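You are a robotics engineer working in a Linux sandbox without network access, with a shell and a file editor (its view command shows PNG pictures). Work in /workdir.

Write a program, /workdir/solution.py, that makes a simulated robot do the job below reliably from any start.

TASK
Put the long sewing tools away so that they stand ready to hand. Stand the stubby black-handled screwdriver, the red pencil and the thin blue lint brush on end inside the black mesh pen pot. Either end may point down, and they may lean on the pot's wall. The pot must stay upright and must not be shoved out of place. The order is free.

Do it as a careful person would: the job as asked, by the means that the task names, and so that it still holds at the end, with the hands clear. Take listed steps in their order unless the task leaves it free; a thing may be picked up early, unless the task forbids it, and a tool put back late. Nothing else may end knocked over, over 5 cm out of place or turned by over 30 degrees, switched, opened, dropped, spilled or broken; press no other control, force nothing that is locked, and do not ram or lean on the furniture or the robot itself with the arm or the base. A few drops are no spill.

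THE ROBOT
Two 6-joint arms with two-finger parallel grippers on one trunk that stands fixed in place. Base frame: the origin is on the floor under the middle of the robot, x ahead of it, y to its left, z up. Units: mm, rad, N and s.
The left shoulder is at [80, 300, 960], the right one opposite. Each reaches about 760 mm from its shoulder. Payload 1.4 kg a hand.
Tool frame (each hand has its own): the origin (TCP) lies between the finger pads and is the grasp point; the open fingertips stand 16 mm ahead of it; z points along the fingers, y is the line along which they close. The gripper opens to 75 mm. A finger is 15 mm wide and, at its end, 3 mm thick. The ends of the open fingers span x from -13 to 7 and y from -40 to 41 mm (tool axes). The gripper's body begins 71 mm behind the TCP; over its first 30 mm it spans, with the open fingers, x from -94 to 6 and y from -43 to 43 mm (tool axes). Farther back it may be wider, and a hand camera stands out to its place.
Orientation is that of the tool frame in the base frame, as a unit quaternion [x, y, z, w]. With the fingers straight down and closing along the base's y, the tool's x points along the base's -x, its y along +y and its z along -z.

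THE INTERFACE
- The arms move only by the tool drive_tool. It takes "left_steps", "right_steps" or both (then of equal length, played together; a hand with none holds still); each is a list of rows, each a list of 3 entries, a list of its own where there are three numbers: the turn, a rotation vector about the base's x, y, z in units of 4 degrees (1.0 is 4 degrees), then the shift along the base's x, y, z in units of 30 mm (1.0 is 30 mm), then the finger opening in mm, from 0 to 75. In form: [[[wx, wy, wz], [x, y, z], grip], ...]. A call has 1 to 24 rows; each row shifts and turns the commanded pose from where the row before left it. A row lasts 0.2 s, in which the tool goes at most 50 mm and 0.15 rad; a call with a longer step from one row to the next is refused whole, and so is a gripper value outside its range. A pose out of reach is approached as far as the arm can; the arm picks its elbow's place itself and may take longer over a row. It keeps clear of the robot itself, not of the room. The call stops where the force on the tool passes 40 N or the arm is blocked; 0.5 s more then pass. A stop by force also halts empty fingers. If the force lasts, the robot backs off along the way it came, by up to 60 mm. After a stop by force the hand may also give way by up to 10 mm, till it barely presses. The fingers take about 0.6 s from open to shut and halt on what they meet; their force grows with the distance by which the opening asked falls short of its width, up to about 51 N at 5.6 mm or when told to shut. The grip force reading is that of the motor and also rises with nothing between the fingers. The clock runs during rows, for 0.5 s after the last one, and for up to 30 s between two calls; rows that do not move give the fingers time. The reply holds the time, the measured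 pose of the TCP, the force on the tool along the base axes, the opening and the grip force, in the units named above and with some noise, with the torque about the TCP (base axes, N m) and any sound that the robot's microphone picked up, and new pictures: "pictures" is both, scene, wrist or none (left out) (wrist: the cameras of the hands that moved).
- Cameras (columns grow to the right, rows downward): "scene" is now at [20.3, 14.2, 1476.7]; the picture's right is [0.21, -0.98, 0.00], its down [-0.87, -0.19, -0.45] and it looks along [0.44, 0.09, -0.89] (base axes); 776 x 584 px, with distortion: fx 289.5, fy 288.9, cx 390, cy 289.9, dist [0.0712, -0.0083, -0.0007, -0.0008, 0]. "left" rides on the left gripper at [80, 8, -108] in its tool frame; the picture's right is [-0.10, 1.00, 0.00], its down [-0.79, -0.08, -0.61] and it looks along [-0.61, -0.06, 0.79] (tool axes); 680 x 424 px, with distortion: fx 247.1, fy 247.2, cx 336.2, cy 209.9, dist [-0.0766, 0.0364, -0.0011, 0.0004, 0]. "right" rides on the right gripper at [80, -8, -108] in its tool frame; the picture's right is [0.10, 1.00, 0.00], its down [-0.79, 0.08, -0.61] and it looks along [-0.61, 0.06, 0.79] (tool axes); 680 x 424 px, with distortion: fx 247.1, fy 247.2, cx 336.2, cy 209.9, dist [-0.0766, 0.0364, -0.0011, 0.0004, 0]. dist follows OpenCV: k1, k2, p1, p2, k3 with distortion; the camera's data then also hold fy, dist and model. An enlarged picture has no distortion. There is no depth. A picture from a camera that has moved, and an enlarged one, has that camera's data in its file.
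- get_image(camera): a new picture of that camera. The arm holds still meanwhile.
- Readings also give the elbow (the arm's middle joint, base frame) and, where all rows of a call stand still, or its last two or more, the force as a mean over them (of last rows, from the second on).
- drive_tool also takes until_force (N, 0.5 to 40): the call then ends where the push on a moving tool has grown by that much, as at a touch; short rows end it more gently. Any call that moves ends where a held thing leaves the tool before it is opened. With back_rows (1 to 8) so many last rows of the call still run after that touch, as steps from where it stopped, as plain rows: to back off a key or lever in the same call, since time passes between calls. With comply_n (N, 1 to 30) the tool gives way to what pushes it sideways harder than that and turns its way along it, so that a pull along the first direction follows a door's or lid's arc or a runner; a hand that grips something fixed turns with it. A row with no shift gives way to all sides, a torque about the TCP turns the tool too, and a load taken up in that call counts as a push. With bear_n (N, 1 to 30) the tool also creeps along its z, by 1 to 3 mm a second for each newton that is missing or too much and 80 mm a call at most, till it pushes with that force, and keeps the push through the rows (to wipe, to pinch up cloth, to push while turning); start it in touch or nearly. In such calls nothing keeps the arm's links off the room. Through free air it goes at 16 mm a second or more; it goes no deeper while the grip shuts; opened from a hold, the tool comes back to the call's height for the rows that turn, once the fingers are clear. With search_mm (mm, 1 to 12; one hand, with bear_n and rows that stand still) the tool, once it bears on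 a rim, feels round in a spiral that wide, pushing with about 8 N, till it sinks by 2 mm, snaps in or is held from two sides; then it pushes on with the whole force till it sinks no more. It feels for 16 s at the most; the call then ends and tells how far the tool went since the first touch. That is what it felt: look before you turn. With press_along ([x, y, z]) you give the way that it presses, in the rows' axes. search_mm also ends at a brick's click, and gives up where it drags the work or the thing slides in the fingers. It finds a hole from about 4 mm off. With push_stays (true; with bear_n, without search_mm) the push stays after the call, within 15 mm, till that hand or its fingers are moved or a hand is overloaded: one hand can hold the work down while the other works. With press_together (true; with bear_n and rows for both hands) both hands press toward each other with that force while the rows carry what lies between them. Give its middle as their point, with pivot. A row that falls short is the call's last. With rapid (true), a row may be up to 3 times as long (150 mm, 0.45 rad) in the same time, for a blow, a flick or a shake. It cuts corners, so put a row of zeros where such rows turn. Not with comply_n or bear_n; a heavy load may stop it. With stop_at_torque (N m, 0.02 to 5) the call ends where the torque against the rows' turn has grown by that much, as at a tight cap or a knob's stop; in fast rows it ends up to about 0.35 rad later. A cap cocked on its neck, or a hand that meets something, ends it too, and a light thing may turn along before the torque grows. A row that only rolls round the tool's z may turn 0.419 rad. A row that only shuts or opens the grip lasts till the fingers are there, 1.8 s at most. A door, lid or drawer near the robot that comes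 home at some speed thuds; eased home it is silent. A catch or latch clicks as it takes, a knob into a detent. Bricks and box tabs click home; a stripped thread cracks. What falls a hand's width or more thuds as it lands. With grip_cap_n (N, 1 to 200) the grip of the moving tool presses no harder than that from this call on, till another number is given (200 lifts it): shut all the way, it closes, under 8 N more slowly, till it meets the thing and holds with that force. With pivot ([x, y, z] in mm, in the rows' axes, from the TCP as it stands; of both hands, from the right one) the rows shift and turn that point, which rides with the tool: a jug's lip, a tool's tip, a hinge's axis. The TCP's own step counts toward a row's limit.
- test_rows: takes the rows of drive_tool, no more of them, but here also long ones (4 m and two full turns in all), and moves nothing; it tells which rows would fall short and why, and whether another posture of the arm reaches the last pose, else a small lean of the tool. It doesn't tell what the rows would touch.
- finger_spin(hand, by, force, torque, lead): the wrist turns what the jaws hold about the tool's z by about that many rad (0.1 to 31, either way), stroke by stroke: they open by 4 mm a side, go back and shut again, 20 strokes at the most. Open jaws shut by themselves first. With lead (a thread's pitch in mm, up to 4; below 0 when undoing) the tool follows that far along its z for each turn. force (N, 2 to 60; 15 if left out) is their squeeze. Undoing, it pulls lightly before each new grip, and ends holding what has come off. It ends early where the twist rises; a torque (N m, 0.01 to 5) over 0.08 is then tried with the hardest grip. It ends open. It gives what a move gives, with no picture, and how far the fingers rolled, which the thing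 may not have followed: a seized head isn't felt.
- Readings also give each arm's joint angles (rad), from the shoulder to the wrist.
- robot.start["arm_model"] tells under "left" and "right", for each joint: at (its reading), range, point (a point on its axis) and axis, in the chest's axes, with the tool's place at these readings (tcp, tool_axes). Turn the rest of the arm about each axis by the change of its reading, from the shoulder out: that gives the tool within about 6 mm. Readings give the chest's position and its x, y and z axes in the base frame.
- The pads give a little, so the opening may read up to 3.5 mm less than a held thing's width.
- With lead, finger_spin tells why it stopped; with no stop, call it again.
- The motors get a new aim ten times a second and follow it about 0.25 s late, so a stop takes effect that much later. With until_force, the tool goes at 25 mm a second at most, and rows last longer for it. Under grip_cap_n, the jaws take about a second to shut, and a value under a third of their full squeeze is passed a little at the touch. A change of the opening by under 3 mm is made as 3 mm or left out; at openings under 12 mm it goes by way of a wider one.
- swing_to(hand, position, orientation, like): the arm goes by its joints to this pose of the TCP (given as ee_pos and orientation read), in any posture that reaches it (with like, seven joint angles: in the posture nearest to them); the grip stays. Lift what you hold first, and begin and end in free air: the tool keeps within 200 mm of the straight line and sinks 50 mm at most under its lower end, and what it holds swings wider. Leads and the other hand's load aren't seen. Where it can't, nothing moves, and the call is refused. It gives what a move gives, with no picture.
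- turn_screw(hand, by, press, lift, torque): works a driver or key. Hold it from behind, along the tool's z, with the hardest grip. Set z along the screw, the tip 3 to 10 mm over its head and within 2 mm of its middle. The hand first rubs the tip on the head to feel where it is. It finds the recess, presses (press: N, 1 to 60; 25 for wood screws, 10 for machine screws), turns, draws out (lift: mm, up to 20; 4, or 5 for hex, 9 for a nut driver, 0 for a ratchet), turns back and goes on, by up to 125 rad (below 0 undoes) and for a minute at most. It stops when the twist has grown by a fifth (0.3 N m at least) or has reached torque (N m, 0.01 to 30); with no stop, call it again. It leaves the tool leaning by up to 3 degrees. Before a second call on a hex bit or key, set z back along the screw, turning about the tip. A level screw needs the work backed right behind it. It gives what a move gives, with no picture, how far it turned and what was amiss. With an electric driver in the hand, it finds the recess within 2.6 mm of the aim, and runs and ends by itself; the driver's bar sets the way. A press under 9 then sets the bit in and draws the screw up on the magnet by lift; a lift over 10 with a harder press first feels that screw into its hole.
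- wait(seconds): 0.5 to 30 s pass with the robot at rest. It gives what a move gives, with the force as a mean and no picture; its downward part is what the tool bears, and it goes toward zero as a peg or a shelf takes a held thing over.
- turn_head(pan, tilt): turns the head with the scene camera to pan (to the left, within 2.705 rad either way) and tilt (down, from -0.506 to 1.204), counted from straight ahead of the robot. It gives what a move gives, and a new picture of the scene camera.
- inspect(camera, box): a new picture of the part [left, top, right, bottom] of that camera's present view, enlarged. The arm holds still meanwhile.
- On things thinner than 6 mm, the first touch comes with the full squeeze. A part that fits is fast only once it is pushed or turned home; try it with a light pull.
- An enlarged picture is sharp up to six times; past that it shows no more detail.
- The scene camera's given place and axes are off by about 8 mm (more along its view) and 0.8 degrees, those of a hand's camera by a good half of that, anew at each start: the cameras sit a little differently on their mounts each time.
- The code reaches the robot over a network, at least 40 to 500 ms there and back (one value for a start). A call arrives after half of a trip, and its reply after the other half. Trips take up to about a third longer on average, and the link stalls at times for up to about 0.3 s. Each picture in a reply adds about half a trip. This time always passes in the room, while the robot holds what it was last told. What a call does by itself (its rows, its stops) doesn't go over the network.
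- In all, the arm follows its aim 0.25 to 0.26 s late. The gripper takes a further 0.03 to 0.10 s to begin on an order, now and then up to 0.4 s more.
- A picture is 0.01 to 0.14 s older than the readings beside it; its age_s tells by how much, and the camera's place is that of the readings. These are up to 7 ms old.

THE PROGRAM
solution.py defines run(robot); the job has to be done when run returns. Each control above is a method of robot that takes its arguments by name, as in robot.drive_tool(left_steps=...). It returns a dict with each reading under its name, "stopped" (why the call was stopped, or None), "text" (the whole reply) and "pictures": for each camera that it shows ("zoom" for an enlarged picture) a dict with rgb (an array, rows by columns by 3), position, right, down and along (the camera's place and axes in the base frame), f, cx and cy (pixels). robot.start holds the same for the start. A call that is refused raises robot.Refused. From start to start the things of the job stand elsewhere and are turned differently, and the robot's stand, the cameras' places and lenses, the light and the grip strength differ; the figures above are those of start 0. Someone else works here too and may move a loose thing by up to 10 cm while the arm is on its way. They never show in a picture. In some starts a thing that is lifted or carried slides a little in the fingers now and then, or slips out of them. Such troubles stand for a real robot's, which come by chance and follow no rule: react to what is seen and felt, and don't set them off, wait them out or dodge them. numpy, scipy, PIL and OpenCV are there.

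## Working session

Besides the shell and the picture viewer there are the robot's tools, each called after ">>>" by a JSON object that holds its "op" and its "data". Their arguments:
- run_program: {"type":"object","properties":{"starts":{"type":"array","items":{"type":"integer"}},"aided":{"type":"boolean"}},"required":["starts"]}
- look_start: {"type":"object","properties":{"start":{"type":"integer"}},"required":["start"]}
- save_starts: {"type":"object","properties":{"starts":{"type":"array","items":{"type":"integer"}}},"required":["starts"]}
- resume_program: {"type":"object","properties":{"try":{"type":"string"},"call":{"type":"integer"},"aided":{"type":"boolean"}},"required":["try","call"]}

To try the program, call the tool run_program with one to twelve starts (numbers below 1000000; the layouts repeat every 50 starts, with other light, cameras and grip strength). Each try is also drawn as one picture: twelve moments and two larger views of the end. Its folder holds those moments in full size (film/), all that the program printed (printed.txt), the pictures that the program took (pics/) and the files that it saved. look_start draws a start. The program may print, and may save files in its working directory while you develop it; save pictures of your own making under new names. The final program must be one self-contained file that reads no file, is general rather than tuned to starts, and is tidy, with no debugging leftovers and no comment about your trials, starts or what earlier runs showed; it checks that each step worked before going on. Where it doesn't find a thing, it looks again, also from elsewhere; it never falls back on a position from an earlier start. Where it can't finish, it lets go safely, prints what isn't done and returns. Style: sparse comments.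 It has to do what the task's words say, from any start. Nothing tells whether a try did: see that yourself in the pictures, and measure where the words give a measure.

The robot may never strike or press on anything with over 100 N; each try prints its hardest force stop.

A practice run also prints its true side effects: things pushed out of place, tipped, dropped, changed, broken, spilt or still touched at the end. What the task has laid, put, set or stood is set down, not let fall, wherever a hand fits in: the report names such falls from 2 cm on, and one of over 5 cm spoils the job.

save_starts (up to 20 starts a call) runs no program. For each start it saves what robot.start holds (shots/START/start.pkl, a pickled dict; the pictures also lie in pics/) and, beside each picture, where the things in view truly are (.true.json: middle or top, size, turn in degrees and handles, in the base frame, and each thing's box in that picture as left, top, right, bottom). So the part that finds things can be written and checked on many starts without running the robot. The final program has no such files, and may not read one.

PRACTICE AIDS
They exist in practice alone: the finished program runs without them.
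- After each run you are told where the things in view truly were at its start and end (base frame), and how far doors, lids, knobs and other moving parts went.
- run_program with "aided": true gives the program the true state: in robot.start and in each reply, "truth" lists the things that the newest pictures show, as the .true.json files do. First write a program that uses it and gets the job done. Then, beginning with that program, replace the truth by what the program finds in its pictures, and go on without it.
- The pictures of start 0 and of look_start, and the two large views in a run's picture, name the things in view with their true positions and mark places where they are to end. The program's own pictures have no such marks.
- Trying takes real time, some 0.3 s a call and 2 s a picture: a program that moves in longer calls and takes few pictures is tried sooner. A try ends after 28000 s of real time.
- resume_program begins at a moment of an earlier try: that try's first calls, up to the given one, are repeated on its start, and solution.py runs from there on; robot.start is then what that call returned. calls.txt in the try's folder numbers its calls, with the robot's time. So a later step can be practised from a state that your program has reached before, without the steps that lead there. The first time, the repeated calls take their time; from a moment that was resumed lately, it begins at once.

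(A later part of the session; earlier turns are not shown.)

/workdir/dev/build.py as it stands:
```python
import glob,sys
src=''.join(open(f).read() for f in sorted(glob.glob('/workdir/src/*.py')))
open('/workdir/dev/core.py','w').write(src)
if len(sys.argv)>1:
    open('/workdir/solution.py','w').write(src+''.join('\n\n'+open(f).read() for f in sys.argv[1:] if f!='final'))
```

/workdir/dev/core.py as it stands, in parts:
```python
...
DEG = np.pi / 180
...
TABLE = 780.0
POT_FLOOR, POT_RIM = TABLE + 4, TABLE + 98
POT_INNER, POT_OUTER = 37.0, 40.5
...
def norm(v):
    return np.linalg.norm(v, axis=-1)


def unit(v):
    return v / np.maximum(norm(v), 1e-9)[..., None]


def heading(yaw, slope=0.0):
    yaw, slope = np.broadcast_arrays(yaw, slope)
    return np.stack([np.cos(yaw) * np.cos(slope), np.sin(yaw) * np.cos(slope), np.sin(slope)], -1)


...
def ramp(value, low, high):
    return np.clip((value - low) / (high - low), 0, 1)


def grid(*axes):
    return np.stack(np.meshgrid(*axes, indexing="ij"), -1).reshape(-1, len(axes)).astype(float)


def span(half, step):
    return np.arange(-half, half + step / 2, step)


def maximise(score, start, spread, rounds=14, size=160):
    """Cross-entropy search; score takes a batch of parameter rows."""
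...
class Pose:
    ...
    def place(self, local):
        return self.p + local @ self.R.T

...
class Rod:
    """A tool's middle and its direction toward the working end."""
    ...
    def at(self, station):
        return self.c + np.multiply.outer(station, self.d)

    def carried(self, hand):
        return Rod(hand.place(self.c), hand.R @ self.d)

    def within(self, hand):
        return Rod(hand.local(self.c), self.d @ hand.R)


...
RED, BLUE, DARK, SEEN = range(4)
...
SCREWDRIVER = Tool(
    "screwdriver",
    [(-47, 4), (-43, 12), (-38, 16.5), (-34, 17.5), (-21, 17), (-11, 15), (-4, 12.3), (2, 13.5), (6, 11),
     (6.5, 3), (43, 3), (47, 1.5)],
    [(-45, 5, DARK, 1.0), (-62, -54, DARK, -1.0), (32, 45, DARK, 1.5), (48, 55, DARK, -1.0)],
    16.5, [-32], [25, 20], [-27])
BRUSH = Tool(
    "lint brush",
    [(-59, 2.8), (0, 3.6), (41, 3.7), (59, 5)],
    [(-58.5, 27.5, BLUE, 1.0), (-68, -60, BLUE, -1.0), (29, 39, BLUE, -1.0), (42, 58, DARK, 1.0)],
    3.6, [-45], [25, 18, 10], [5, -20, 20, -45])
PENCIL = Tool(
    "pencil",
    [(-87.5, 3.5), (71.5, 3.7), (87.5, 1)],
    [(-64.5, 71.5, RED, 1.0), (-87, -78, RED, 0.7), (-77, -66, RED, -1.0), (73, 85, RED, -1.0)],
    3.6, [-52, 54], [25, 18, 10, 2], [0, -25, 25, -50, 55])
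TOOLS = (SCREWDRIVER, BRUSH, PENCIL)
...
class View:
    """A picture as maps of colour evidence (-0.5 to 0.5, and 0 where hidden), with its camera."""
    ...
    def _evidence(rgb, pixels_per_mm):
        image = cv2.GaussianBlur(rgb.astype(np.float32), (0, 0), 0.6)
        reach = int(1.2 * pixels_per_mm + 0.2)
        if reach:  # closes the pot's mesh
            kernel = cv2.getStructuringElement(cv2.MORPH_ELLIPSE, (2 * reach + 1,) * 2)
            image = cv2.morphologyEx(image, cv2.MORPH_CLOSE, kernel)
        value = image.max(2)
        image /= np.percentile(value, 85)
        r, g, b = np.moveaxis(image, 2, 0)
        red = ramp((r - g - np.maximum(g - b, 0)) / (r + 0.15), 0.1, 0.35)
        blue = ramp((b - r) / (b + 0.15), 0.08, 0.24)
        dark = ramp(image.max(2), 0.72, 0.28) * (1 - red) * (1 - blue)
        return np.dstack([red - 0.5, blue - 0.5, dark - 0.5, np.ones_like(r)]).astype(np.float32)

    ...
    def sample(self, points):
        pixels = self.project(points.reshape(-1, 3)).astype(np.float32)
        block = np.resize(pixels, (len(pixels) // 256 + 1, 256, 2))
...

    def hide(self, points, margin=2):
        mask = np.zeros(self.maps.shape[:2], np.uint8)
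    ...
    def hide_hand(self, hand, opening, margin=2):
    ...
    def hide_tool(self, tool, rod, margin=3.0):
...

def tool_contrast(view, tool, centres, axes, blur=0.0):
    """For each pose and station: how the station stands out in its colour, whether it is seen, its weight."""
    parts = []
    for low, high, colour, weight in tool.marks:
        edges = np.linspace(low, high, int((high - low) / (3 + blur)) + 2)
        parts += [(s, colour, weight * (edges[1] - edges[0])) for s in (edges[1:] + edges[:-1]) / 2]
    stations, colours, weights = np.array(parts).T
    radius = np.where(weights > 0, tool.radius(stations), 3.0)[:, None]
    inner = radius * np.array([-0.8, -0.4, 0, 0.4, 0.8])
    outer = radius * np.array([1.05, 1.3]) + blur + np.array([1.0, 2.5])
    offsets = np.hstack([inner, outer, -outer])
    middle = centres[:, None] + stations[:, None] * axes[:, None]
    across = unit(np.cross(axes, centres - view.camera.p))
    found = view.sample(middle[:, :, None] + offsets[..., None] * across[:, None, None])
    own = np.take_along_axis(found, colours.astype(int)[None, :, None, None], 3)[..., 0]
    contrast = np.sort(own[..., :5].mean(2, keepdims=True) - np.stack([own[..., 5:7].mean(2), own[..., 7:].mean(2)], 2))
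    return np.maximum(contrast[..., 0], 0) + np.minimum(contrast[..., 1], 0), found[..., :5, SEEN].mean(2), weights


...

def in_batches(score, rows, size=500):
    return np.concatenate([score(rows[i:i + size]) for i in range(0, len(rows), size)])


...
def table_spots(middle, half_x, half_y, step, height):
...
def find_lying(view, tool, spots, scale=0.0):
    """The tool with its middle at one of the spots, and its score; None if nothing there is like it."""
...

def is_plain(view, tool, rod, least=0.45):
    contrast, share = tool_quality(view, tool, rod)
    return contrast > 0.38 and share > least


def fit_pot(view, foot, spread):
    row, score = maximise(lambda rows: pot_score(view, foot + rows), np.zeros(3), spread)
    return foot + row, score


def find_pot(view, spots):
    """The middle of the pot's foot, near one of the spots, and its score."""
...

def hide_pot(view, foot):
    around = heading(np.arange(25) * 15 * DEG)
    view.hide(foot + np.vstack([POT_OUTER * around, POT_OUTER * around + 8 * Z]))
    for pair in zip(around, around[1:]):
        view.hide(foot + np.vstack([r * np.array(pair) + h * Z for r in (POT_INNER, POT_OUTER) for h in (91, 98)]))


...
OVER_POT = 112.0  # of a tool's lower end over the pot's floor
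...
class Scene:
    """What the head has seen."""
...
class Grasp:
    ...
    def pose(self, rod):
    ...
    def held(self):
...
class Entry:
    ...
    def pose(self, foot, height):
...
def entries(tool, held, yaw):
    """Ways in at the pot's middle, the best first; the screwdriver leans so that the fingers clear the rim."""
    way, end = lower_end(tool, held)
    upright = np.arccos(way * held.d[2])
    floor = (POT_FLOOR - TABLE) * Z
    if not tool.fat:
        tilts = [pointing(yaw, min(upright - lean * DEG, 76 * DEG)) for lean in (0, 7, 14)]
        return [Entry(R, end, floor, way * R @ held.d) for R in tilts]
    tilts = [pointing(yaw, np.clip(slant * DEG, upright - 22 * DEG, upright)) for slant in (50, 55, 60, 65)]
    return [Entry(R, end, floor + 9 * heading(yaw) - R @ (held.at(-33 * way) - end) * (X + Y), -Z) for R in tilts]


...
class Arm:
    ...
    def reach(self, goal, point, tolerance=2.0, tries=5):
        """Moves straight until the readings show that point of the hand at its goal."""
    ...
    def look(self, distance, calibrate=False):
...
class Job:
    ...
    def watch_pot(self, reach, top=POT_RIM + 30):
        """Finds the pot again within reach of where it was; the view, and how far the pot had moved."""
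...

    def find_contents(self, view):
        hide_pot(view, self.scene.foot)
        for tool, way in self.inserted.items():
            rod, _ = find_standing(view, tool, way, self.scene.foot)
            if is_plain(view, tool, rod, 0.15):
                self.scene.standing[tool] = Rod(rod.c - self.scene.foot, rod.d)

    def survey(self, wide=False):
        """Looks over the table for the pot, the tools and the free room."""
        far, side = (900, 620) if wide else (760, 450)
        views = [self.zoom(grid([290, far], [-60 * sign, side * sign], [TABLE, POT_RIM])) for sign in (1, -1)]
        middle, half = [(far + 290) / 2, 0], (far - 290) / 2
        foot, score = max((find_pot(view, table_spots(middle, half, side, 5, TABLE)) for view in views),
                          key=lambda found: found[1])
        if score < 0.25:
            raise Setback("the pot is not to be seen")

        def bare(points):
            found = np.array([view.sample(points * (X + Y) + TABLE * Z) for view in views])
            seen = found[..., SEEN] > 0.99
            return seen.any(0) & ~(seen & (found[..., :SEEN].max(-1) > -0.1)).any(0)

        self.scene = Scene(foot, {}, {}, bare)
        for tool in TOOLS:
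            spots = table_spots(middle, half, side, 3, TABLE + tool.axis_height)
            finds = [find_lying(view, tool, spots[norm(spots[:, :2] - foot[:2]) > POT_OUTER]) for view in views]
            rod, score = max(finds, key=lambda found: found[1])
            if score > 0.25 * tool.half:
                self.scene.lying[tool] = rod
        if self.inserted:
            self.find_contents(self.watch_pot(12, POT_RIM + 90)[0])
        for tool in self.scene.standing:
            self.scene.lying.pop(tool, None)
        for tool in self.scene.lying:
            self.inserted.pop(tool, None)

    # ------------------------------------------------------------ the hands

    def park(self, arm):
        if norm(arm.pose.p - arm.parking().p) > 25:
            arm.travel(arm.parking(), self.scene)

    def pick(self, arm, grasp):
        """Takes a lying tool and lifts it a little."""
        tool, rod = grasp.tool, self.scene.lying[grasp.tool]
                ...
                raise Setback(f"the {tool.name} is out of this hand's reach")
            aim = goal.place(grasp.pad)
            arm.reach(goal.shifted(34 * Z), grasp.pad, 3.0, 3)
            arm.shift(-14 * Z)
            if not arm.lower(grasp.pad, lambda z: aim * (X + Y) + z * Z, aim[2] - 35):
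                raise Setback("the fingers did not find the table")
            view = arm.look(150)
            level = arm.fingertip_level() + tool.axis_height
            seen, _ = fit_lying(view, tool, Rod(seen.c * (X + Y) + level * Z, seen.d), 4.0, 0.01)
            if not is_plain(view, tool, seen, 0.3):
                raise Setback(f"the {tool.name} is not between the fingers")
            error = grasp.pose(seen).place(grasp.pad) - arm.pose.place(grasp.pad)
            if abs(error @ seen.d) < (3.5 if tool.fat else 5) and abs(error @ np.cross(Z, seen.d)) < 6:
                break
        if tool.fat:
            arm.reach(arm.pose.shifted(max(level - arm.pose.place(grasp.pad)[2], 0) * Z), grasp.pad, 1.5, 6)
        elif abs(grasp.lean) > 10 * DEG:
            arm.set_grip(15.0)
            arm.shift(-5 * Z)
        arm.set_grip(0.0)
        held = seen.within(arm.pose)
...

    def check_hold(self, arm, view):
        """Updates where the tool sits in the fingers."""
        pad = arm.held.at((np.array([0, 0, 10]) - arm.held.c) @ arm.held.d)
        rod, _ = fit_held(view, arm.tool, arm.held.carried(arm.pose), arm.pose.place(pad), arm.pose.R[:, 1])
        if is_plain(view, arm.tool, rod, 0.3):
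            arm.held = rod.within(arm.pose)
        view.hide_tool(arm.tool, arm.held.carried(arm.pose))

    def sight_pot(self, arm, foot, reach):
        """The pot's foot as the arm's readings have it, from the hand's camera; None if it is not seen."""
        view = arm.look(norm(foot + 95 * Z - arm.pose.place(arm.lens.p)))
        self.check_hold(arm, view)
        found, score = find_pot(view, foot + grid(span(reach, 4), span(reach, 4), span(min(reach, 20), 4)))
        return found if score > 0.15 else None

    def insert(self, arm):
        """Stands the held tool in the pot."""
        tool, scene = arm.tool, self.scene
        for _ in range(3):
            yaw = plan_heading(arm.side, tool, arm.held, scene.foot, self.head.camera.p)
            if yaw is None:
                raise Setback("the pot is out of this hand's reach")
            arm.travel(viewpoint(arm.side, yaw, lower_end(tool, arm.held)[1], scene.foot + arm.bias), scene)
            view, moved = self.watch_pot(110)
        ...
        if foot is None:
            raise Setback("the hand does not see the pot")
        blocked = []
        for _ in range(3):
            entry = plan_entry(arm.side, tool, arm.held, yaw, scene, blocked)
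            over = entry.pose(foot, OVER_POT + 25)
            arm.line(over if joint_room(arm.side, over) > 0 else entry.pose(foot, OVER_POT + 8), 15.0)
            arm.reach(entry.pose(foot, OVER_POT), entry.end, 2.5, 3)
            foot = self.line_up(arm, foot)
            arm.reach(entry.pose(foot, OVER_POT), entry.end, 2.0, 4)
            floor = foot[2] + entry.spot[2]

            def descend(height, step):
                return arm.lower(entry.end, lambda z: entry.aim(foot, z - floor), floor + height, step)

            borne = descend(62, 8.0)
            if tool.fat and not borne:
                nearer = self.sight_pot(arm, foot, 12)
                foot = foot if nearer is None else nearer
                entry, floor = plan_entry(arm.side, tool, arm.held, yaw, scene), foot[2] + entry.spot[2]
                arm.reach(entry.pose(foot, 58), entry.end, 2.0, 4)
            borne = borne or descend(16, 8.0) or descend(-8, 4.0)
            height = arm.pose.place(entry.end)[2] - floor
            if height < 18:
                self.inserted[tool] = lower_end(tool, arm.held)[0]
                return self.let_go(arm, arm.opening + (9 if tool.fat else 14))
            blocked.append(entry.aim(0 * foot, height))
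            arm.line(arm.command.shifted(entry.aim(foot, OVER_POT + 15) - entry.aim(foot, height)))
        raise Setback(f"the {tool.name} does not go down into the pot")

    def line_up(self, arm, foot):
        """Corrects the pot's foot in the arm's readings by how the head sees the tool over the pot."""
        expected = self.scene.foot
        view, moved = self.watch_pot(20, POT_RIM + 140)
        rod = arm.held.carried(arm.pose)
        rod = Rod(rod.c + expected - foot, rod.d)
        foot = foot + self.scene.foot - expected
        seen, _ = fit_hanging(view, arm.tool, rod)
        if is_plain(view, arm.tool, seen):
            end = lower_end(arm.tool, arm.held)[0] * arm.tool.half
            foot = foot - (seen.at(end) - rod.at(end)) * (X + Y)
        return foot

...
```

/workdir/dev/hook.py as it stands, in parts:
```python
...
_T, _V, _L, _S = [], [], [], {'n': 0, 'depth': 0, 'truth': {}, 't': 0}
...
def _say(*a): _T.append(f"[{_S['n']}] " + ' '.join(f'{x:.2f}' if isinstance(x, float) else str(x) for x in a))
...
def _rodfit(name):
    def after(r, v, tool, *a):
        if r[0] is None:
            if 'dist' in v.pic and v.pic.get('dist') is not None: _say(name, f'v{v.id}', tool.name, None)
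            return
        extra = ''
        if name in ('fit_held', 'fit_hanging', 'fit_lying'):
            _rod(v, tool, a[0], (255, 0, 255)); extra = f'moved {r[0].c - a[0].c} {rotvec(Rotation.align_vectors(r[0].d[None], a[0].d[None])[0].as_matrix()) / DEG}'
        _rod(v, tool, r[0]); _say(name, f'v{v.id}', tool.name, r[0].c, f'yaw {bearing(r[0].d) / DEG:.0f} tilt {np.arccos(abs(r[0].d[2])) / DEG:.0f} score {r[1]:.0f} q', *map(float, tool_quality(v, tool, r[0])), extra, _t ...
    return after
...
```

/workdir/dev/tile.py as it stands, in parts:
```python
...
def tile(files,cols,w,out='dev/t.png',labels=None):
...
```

View /workdir/runs/006_start13/film.png

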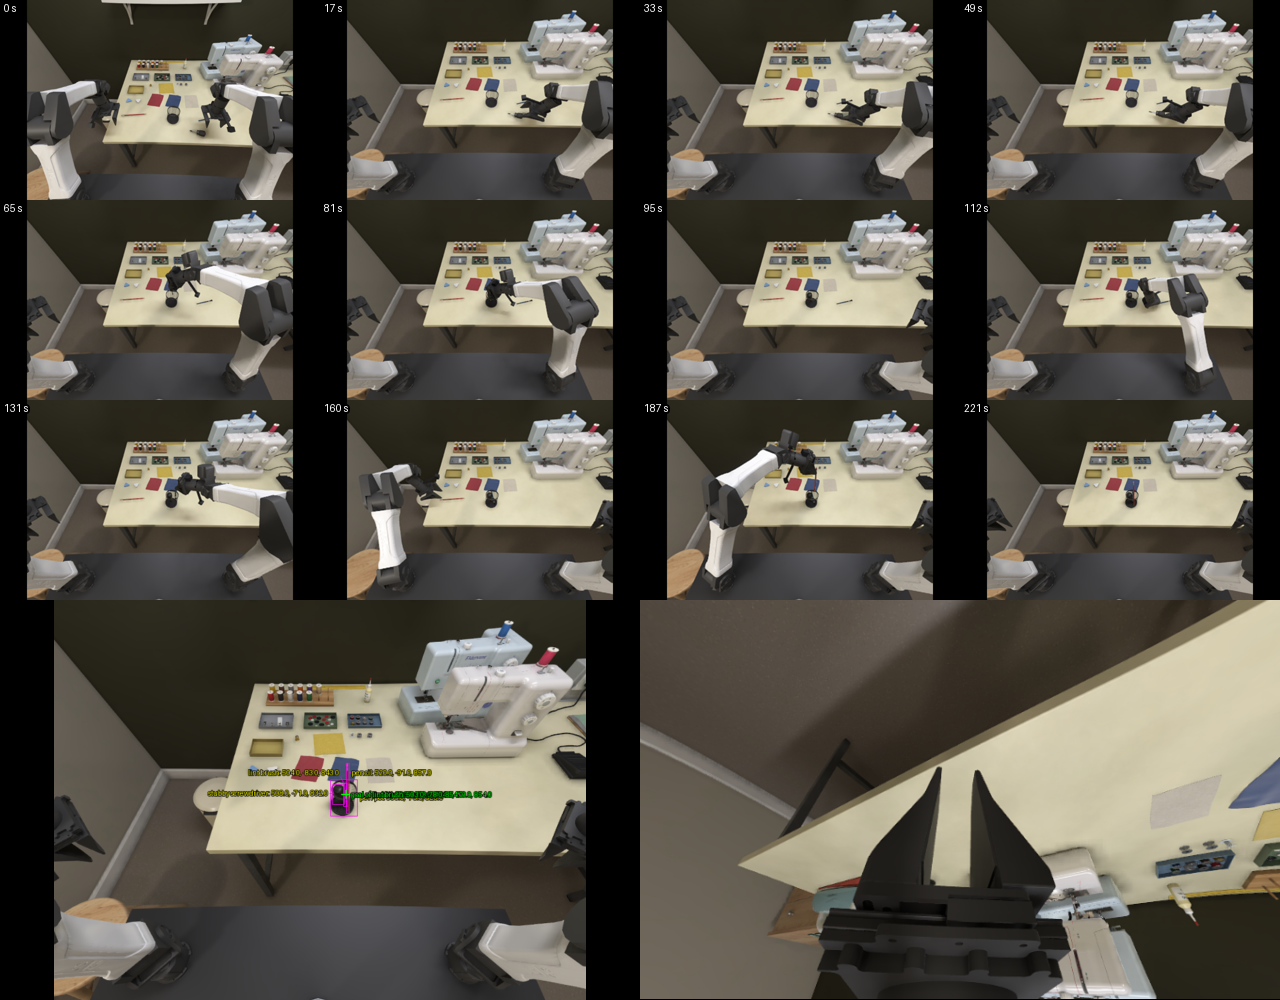

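```bash
cd /workdir; R=runs/006_start13; python3 dev/tile.py 2 760 $R/v03.jpg $R/v05.jpg $R/v07.jpg $R/v09.jpg $R/v16.jpg $R/v22.jpg; cp dev/t.png dev/t2.png; python3 dev/tile.py 3 520 $R/v08.jpg $R/v17.jpg $R/v25.jpg $R/v12.jpg $R/v20.jpg $R/v28.jpg
```

```text
(no output)
```

View /workdir/dev/t2.png

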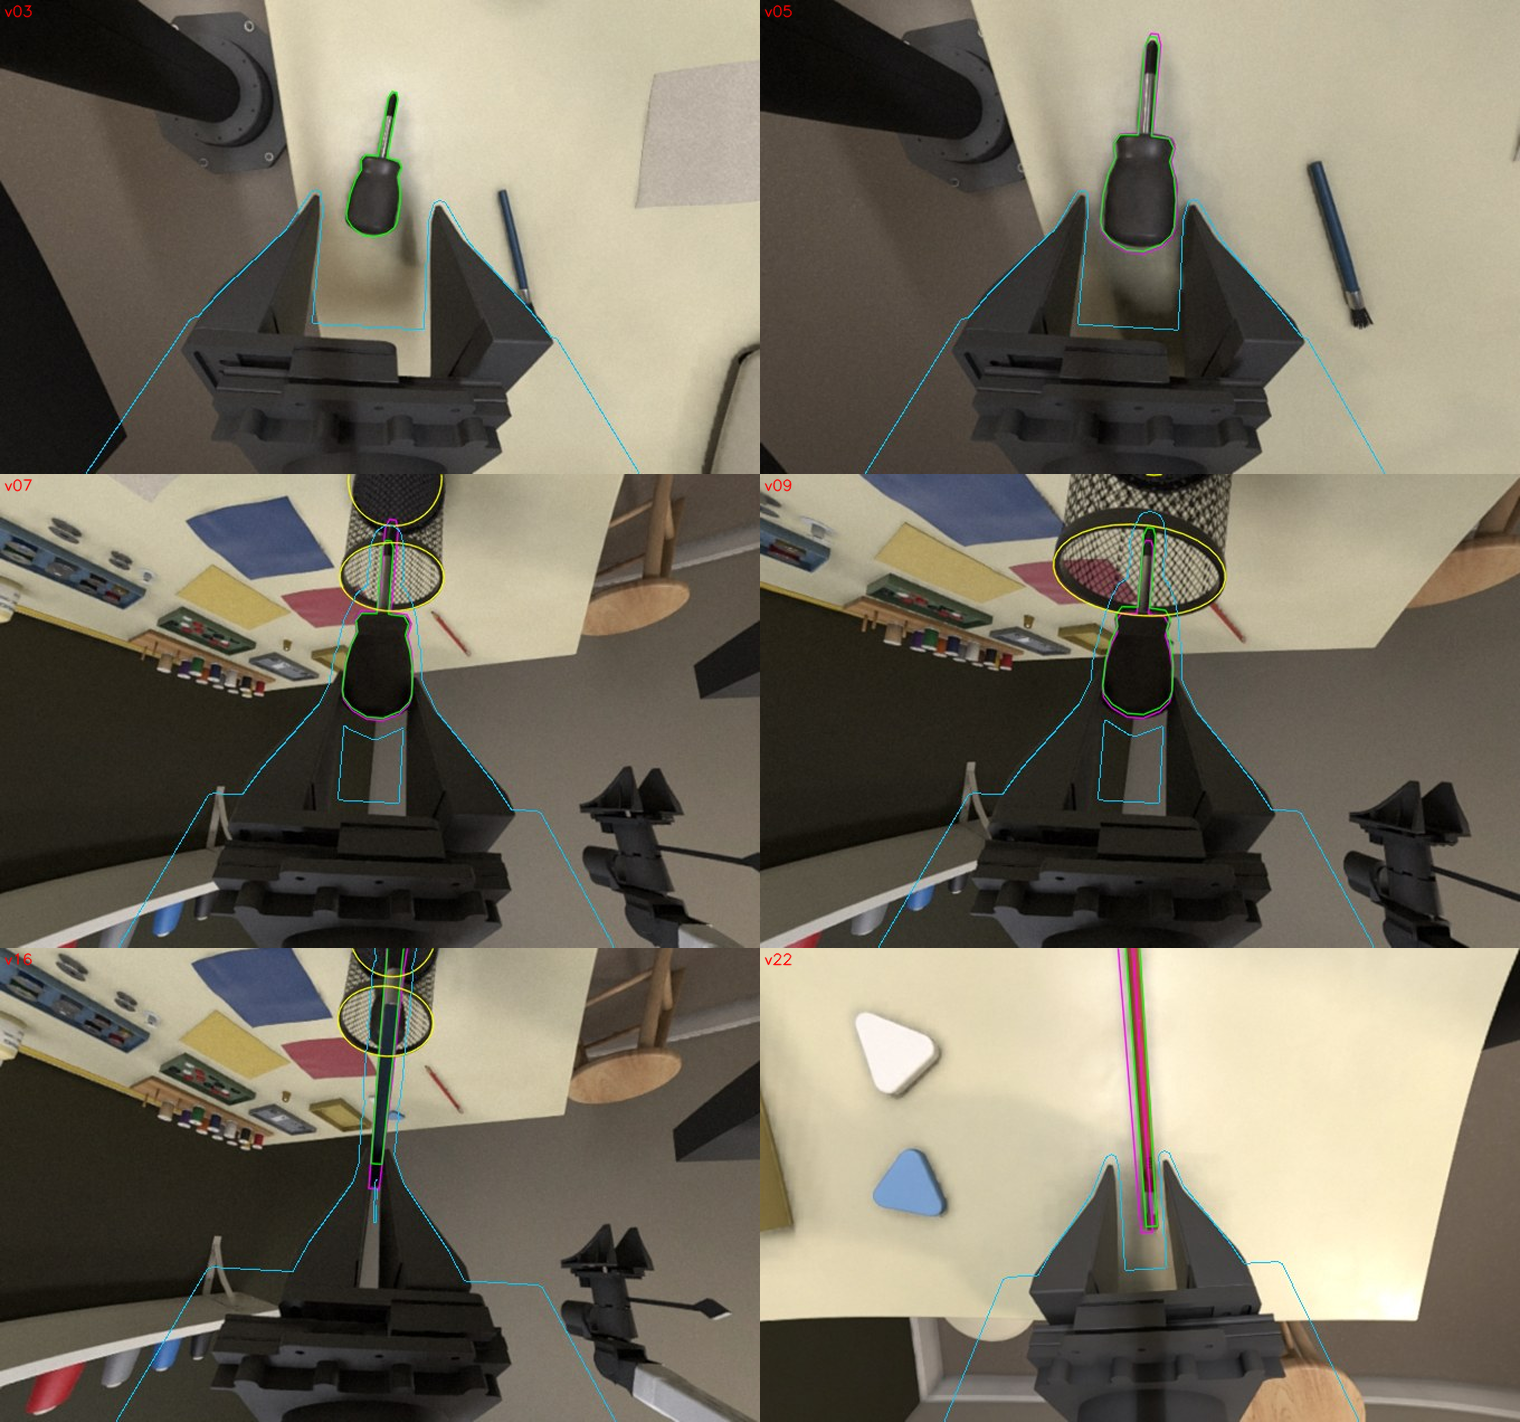

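View /workdir/dev/t.png

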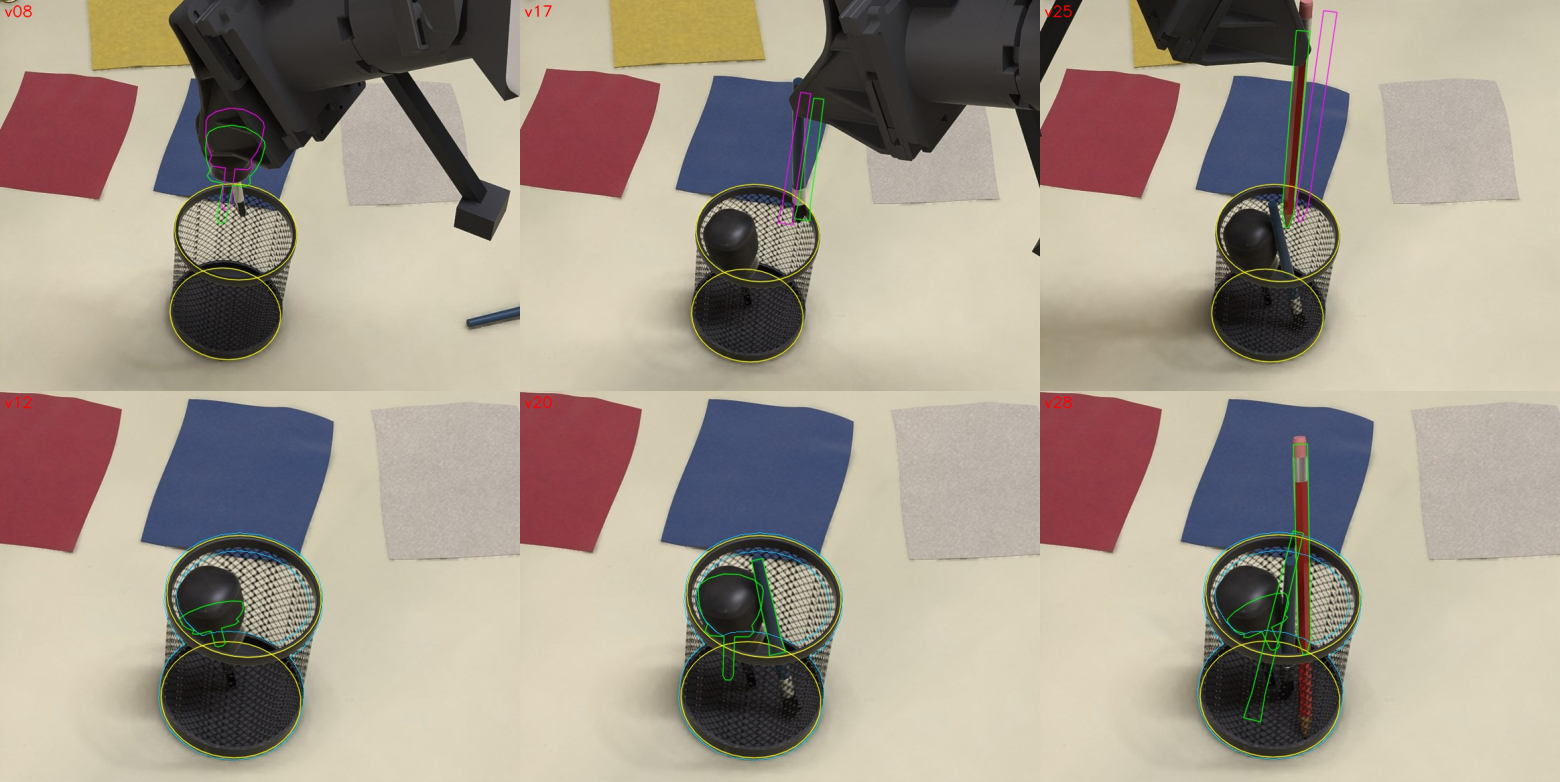

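```bash
cd /workdir; python3 - <<'E'
s=open('src/b_see.py').read()
s=s.replace("dark = ramp(image.max(2), 0.72, 0.28) * (1 - red) * (1 - blue)","dark = ramp(image.max(2), 0.72, 0.24)")
old=s[s.index("def tool_contrast"):s.index("def in_batches")]
new='''def tool_contrast(view, tool, centres, axes, blur=0.0, shaded=False):
    """For each pose and station: how it stands out in its colour, how much it could, and its weight.

    In the shade a coloured station may also stand out by being dark.
    """
    parts = []
    for low, high, colour, weight in tool.marks:
        edges = np.linspace(low, high, int((high - low) / (3 + blur)) + 2)
        parts += [(s, colour, weight * (edges[1] - edges[0])) for s in (edges[1:] + edges[:-1]) / 2]
    stations, colours, weights = np.array(parts).T
    radius = np.where(weights > 0, tool.radius(stations), 3.0)[:, None]
    inner = radius * np.array([-0.8, -0.4, 0, 0.4, 0.8])
    outer = radius * np.array([1.05, 1.3]) + blur + np.array([1.0, 2.5])
    middle = centres[:, None] + stations[:, None] * axes[:, None]
    across = unit(np.cross(axes, centres - view.camera.p))
    found = view.sample(middle[:, :, None] + np.hstack([inner, outer, -outer])[..., None] * across[:, None, None])
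    inside, sides = found[:, :, :5].mean(2), np.stack([found[:, :, 5:7].mean(2), found[:, :, 7:].mean(2)])
    contrast = np.maximum(inside - sides.max(0), 0) + np.minimum(inside - sides.min(0), 0)
    own = (slice(None), np.arange(len(stations)), colours.astype(int))
    room = inside[..., SEEN] * (0.5 - np.maximum(sides.max(0)[own], sides.max(0)[..., DARK]))
    darker = np.where(weights > 0, 0.6 * contrast[..., DARK], -1) if shaded else -1
    return np.maximum(contrast[own], darker) * inside[..., SEEN], room, weights


def tool_score(view, tool, centres, axes, blur=0.0, shaded=False):
    """About the length, in mm, over which the picture agrees with each pose."""
    contrast, room, weights = tool_contrast(view, tool, centres, axes, blur, shaded)
    return (contrast - 0.25 * room * (weights > 0)) @ weights


def tool_quality(view, tool, rod, shaded=False):
    """The share of the possible contrast that the tool shows, and the share of it that can show any."""
    contrast, room, weights = tool_contrast(view, tool, rod.c[None], rod.d[None], 0.0, shaded)
    weights = np.maximum(weights, 0)
    return contrast[0] @ weights / max(room[0] @ weights, 1), room[0] @ weights / weights.sum()


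def is_plain(view, tool, rod, least=0.4, shaded=False):
    contrast, share = tool_quality(view, tool, rod, shaded)
    return contrast > 0.42 and share > least


'''
s=s.replace(old,new)
old=s[s.index("def is_plain(view, tool, rod, least=0.45)"):s.index("def fit_pot")]
s=s.replace(old,'')
s=s[:s.index("def hide_pot")]+'''def hide_rim(view, foot):
    around = heading(np.arange(25) * 15 * DEG)
    for pair in zip(around, around[1:]):
        view.hide(foot + np.vstack([r * np.array(pair) + h * Z for r in (POT_INNER, POT_OUTER) for h in (91, 98)]), 1)


def hide_pot(view, foot):
    around = POT_OUTER * heading(np.arange(24) * 15 * DEG)
    view.hide(foot + np.vstack([around, around + (POT_RIM - TABLE) * Z]))


def find_handle(view, foot):
    """The screwdriver as it leans in the pot, from the round top of its handle; None if there is none."""
    first = unit(np.cross(foot - view.camera.p, Z))
    angles = np.linspace(-20, 200, 23)[:, None] * DEG
    out = np.cos(angles) * first + np.sin(angles) * unit(np.cross(first, foot - view.camera.p))
    spots = grid(span(21, 1.5), span(21, 1.5), [81])
    spots = spots[norm(spots[:, :2]) < 21]
    probes = out[:, None] * np.array([5, 11, 15, 19, 21.5])[:, None]
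    dark = view.sample(foot + spots[:, None, None] + probes)[..., DARK]
    scores = (dark[..., :3].mean(2) - dark[..., 3:].mean(2)).mean(1)
    top = spots[scores.argmax()]
    down = unit((POT_FLOOR - TABLE) * Z - 0.5 * top * (X + Y) - top)
    return Rod(foot + top + 32 * down, down) if scores.max() > 0.25 else None, scores.max()


def find_standing(view, tool, way, foot):
    """The tool as it leans in the pot with that end down (1: the working end), or None; and its score."""
    if tool.fat:
        return find_handle(view, foot)
    room = POT_INNER - 3

    def poses(rows):
        low = np.column_stack([rows[:, :2], np.full(len(rows), POT_FLOOR - TABLE)])
        up = unit(np.column_stack([rows[:, 2:] - rows[:, :2], np.full(len(rows), POT_RIM - POT_FLOOR)]))
        return foot + low + tool.half * up, -way * up

    def score(rows, blur=0.0):
        outside = np.maximum(norm(rows[:, :2]) - room, 0) + np.maximum(norm(rows[:, 2:]) - room, 0)
        return tool_score(view, tool, *poses(rows), blur) - outside

    rows = grid(*[span(33, 6)] * 4)
    rows = rows[np.maximum(norm(rows[:, :2]), norm(rows[:, 2:])) < room]
    row, best = maximise(score, rows[in_batches(lambda r: score(r, 2.0), rows).argmax()], [4, 4, 4, 4])
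    rod = Rod(*(part[0] for part in poses(row[None])))
    return rod if best > 10 else None, best


def fit_slide(view, tool, rod):
    """The held tool, moved along itself if it has plainly slid; and how plainly."""
    slides = span(30, 1)
    scores = tool_score(view, tool, rod.at(slides), np.tile(rod.d, (len(slides), 1)), 1.0, True)
    gains = scores - scores[np.abs(slides) <= 2].max() - 0.15 * np.abs(slides)
    return Rod(rod.at(slides[gains.argmax()]), rod.d) if gains.max() > 2 else rod, gains.max()


def fit_hanging(view, tool, rod):
    """A carried tool, shifted sideways and tilted to where the head sees it; and its score."""
    def poses(rows):
        return rod.c + rows[:, :1] * X + rows[:, 1:2] * Y, unit(rod.d + rows[:, 2:3] * X + rows[:, 3:] * Y)

    def score(rows, blur=0.0):
        unlikely = 0.01 * norm(rows[:, :2]) ** 2 + 0.05 * (norm(rows[:, 2:]) / DEG) ** 2
        return tool_score(view, tool, *poses(rows), blur, True) - unlikely

    rows = grid(span(24, 2), span(24, 2), [0], span(6, 3) * DEG)
    row, best = maximise(score, rows[in_batches(lambda r: score(r, 1.0), rows).argmax()], [2, 2, 2 * DEG, 2 * DEG])
    return Rod(*(part[0] for part in poses(row[None]))), best
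'''
open('src/b_see.py','w').write(s)
s=open('src/a_geo.py').read()
s=s.replace("(29, 39, BLUE, -1.0), (42, 58, DARK, 1.0)]","(29, 39, BLUE, -1.0), (29, 39, DARK, -1.0),\n     (42, 58, DARK, 1.0), (60, 68, DARK, -1.0)]")
open('src/a_geo.py','w').write(s)

s=open('src/e_job.py').read()
old=s[s.index("    def find_contents"):s.index("    def survey")]
new='''    def find_contents(self, view):
        hide_rim(view, self.scene.foot)
        for tool, way in self.inserted.items():
            rod, _ = find_standing(view, tool, way, self.scene.foot)
            if rod is not None:
                self.scene.standing[tool] = Rod(rod.c - self.scene.foot, rod.d)

'''
s=s.replace(old,new)
old=s[s.index("        self.scene = Scene(foot"):s.index("    # ------------------------------------------------------------ the hands")]
new='''        scene = self.scene = Scene(foot, {}, self.scene.standing if self.scene else {}, bare)
        if self.inserted:
            self.find_contents(self.watch_pot(12, POT_RIM + 90)[0])
        for view in views:
            hide_pot(view, foot)
            for tool, rod in scene.standing.items():
                view.hide_tool(tool, Rod(rod.c + scene.foot, rod.d))
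        for tool in TOOLS:
            spots = table_spots(middle, half, side, 3, TABLE + tool.axis_height)
            rod, score = max((find_lying(view, tool, spots) for view in views), key=lambda found: found[1])
            if score > 0.35 * tool.half:
                scene.lying[tool] = rod
                scene.standing.pop(tool, None)
                self.inserted.pop(tool, None)

'''
s=s.replace(old,new)
s=s.replace("seen.d), 4.0, 0.01)","seen.d))")
old=s[s.index("    def check_hold"):s.index("    def insert")]
new='''    def sight_pot(self, arm, foot, reach):
        """The pot's foot as the arm's readings have it, from the hand's camera; None if it is not seen."""
        view = arm.look(norm(foot + 95 * Z - arm.pose.place(arm.lens.p)))
        rod, _ = fit_slide(view, arm.tool, arm.held.carried(arm.pose))
        arm.held = rod.within(arm.pose)
        view.hide_tool(arm.tool, rod, 1.0)
        found, score = find_pot(view, foot + grid(span(reach, 4), span(reach, 4), span(min(reach, 20), 4)))
        return found if score > 0.13 else None

'''
s=s.replace(old,new)
s=s.replace('''        seen, _ = fit_hanging(view, arm.tool, rod)
        if is_plain(view, arm.tool, seen):
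''','''        hide_rim(view, self.scene.foot)
        seen, _ = fit_hanging(view, arm.tool, rod)
        if is_plain(view, arm.tool, seen, 0.2, True):
''')
s=s.replace('''            foot = self.line_up(arm, foot)
            arm.reach(entry.pose(foot, OVER_POT), entry.end, 2.0, 4)
''','''            if not tool.fat:
                foot = self.line_up(arm, foot)
                arm.reach(entry.pose(foot, OVER_POT), entry.end, 2.0, 4)
''')
s=s.replace("descend(-8, 4.0)","descend(-14, 4.0)")
open('src/e_job.py','w').write(s)
s=open('dev/hook.py').read()
s=s.replace("'fit_held'","'fit_slide'").replace("""if 'dist' in v.pic and v.pic.get('dist') is not None: _say(name, f'v{v.id}', tool.name, None)""","""if v.pic.get('dist') is not None or name == 'find_standing': _say(name, f'v{v.id}', tool.name, None, float(r[1]))""")
s=s.replace("score {r[1]:.0f} q', *map(float, tool_quality(v, tool, r[0]))","score {r[1]:.1f} q', *map(float, tool_quality(v, tool, r[0], name in ('fit_slide', 'fit_hanging')))")
open('dev/hook.py','w').write(s)
E
cat > dev/rv.py <<'E'
import pickle,sys,os
src=open('/workdir/dev/core.py').read()+'\n'+open('/workdir/dev/hook.py').read()
exec(src)
from tile import tile
_C={}
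def load(run,i):
    if run not in _C: _C[run]=pickle.load(open(f'/workdir/runs/{run}/log.pkl','rb'))
    L=_C[run];d=L['views'][i];pic={**d['pic'],'rgb':cv2.imdecode(d['pic']['rgb'],1)}
    _S['truth']=d['truth'];v=View(pic,d['distance']);v.camera=Pose(*d['camera']);v.id=i
    name,k=[(c[1],c[2]) for c in L['calls'] if c[0]==d['n']][0]
    if name=='get_image':
        s=k['camera'];r=[c[3] for c in L['calls'] if c[0]<=d['n'] and s+'_ee_pos' in c[3]][-1]
        v.hand=Pose(np.array(r[s+'_ee_pos']),Rotation.from_quat(r[s+'_orientation']).as_matrix());v.opening=r[s+'_width'];v.hide_hand(v.hand,v.opening)
    return v
def show(cols,w,crop=None):
    print('\n'.join(t[:200] for t in _T));tile([v.im for v in _V if not getattr(v,'skip',0)],cols,w,labels=[str(v.id) for v in _V if not getattr(v,'skip',0)])
E
cat > dev/t10.py <<'E'
from rv import *
R='006_start13'
def H(c,a): return Rod(np.array(c),np.array([np.cos(a*DEG),0,np.sin(a*DEG)]))
for i,t,h in((7,SCREWDRIVER,H([27.1,0,25.5],25)),(9,SCREWDRIVER,H([27.1,0,25.5],25)),(16,BRUSH,H([38,0,27.5],19)),(24,PENCIL,H([43,0,35],26))):
    v=load(R,i);v.skip=1
    for e in(0,-8,8): r=h.carried(v.hand);fit_slide(v,t,Rod(r.at(e),r.d))
    v.hide_tool(t,r,1.0);find_pot(v,np.array([505,-79,780.])+grid(span(32,4),span(32,4),span(20,4)))
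for i,ts in((12,[SCREWDRIVER]),(20,[SCREWDRIVER,BRUSH]),(28,TOOLS),(8,TOOLS)):
    v=load(R,i);f,_=find_pot(v,table_spots([505,-72],12,12,4,TABLE));hide_rim(v,f)
    for t in ts: find_standing(v,t,1,f)
for i,t,c in((17,BRUSH,[496.5,-87.8,968]),(25,PENCIL,[498.4,-84.3,985.8])):
    v=load(R,i);f,_=find_pot(v,table_spots([505,-72],12,12,4,TABLE));hide_rim(v,f);fit_hanging(v,t,Rod(np.array(c),-Z))
for i,t,c in((1,SCREWDRIVER,[530,0]),(2,SCREWDRIVER,[530,0]),(2,BRUSH,[530,0]),(1,PENCIL,[530,0]),(3,SCREWDRIVER,[403,-227]),(13,BRUSH,[509,-311]),(21,PENCIL,[534,197])):
    v=load(R,i);v.skip=1
    if i<3: hide_pot(v,np.array([507.7,-72.6,780]))
    find_lying(v,t,table_spots(c,*((230,450,3) if i<3 else (50,50,2)),TABLE+t.axis_height),0.04*(i>2))
show(3,520)
E
python3 dev/build.py; python3 dev/t10.py | cut -c1-150
```

```text
[0] fit_slide v7 screwdriver [ 470.8 -134.6  956.6] yaw -128 tilt 25 score -0.2 q 0.97 0.59 moved [0. 0. 0.] [0. 0. 0.] 
[0] fit_slide v7 screwdriver [ 472.9 -131.9  963.9] yaw -128 tilt 25 score 1.4 q 0.81 0.66 moved [0. 0. 0.] [0. 0. 0.] 
[0] fit_slide v7 screwdriver [ 470.5 -134.9  955.7] yaw -128 tilt 25 score 2.4 q 0.98 0.58 moved [1.8 2.3 6.4] [0. 0. 0.] 
[0] find_pot v7 [501.3 -73.1 783.5] 0.34
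[0] fit_slide v9 screwdriver [501.4 -73.  898.7] yaw -125 tilt 16 score -0.1 q 0.94 0.61 moved [0. 0. 0.] [0. 0. 0.] 
[0] fit_slide v9 screwdriver [501.4 -73.  898.7] yaw -125 tilt 16 score 5.9 q 0.94 0.61 moved [-1.2 -1.8 -7.7] [0. 0. 0.] 
[0] fit_slide v9 screwdriver [501.2 -73.2 897.8] yaw -125 tilt 16 score 6.3 q 0.95 0.57 moved [1.1 1.5 6.7] [0. 0. 0.] 
[0] find_pot v9 [504.1 -75.3 780.1] 0.39
[0] fit_slide v16 lint brush [ 450.5 -147.   982. ] yaw -124 tilt 29 score 1.0 q 1.08 0.36 moved [0. 0. 0.] [0. 0. 0.] 
[0] fit_slide v16 lint brush [ 449.4 -148.6  978.5] yaw -124 tilt 29 score 17.6 q 1.12 0.36 moved [ -3.2  -4.8 -10.5] [0. 0. 0.] 
[0] fit_slide v16 lint brush [ 448.3 -150.2  975. ] yaw -124 tilt 29 score -0.1 q 1.16 0.36 moved [0. 0. 0.] [0. 0. 0.] 
[0] find_pot v16 [499.4 -72.5 782.9] 0.34
[0] fit_slide v24 pencil [ 471.7   36.  1000.5] yaw 108 tilt 23 score 0.0 q 1.18 0.45 moved [0. 0. 0.] [0. 0. 0.] 
[0] fit_slide v24 pencil [ 472.7   33.  1007.9] yaw 108 tilt 23 score 0.0 q 1.17 0.45 moved [0. 0. 0.] [0. 0. 0.] 
[0] fit_slide v24 pencil [470.8  38.9 993.1] yaw 108 tilt 23 score 0.0 q 1.16 0.46 moved [0. 0. 0.] [0. 0. 0.] 
[0] find_pot v24 [517.8 -89.7 793.8] 0.21
[0] find_pot v12 [504.7 -72.  780. ] 0.44
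[0] find_standing v12 screwdriver [509.7 -65.7 831. ] yaw -129 tilt 21 score 0.7 q 0.84 0.25  true [508.0, -71.0, 832.0] yaw -107.0 tilt 73
[0] find_pot v20 [504.7 -72.  780. ] 0.44
[0] find_standing v20 screwdriver [510.3 -67.7 830.6] yaw -142 tilt 18 score 0.5 q 0.78 0.18  true [508.0, -71.0, 832.0] yaw -107.0 tilt 73
[0] find_standing v20 lint brush [514.  -79.7 841.6] yaw -77 tilt 13 score 50.0 q 3.93 0.12  true [500.0, -87.0, 841.0] yaw -130.0 tilt 73
[0] find_pot v28 [505.3 -71.5 780. ] 0.43
[0] find_standing v28 screwdriver [509.7 -64.6 831.1] yaw -122 tilt 21 score 0.5 q 0.84 0.21  true [508.0, -71.0, 832.0] yaw -107.0 tilt 73
[0] find_standing v28 lint brush [515.6 -78.3 842.7] yaw -53 tilt 5 score 10.2 q 0.92 0.15  true [504.0, -83.0, 843.0] yaw -120.0 tilt 86
[0] find_standing v28 pencil [482.7 -82.  871. ] yaw -112 tilt 6 score 104.4 q 9.84 0.08  true [520.0, -91.0, 857.0] yaw -174.0 tilt 84
[0] find_pot v8 [506.8 -72.7 780. ] 0.48
[0] find_standing v8 screwdriver [498.6 -71.4 831.1] yaw -9 tilt 21 score 0.4 q 0.87 0.11  true [503.0, -75.0, 945.0] yaw -116.0 tilt 71
[0] find_standing v8 lint brush None 0.31
[0] find_standing v8 pencil None 3.16
[0] find_pot v17 [504.7 -71.8 780. ] 0.43
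[0] fit_hanging v17 lint brush [491.7 -95.6 968. ] yaw -22 tilt 6 score 25.2 q 2.94 0.10 moved [-4.8 -7.8  0. ] [-2.1 -5.3  0. ] 
[0] find_pot v25 [504.8 -71.9 780. ] 0.41
[0] fit_hanging v25 pencil [487.2 -73.  985.8] yaw -36 tilt 3 score 68.1 q 1.22 0.52 moved [-11.2  11.3   0. ] [-2.  -2.8  0. ] 
[0] find_lying v2 screwdriver [ 402.3 -219.8  796.5] yaw 78 tilt 90 score 25.8 q 0.82 0.65  true [403.0, -227.0, 796.0] yaw 74.0 tilt 0
[0] find_lying v2 lint brush [ 511.6 -306.5  783.6] yaw -75 tilt 90 score 67.8 q 1.11 0.78  true [509.0, -311.0, 784.0] yaw -75.0 tilt 0
[0] find_lying v1 pencil [536.2 203.2 783.6] yaw -85 tilt 90 score 94.6 q 0.99 0.90  true [534.0, 197.0, 784.0] yaw -85.0 tilt 0
[0] find_lying v3 screwdriver [ 405.4 -227.3  797.3] yaw 73 tilt 90 score 36.6 q 0.88 0.83  true [403.0, -227.0, 796.0] yaw 74.0 tilt 0
[0] find_lying v13 lint brush [ 505.2 -311.1  771.9] yaw -77 tilt 90 score 45.6 q 0.82 0.83  true [509.0, -311.0, 784.0] yaw -75.0 tilt 0
[0] find_lying v21 pencil [531.9 196.4 774.5] yaw -87 tilt 90 score 86.9 q 0.88 0.99  true [534.0, 197.0, 784.0] yaw -85.0 tilt 0
```

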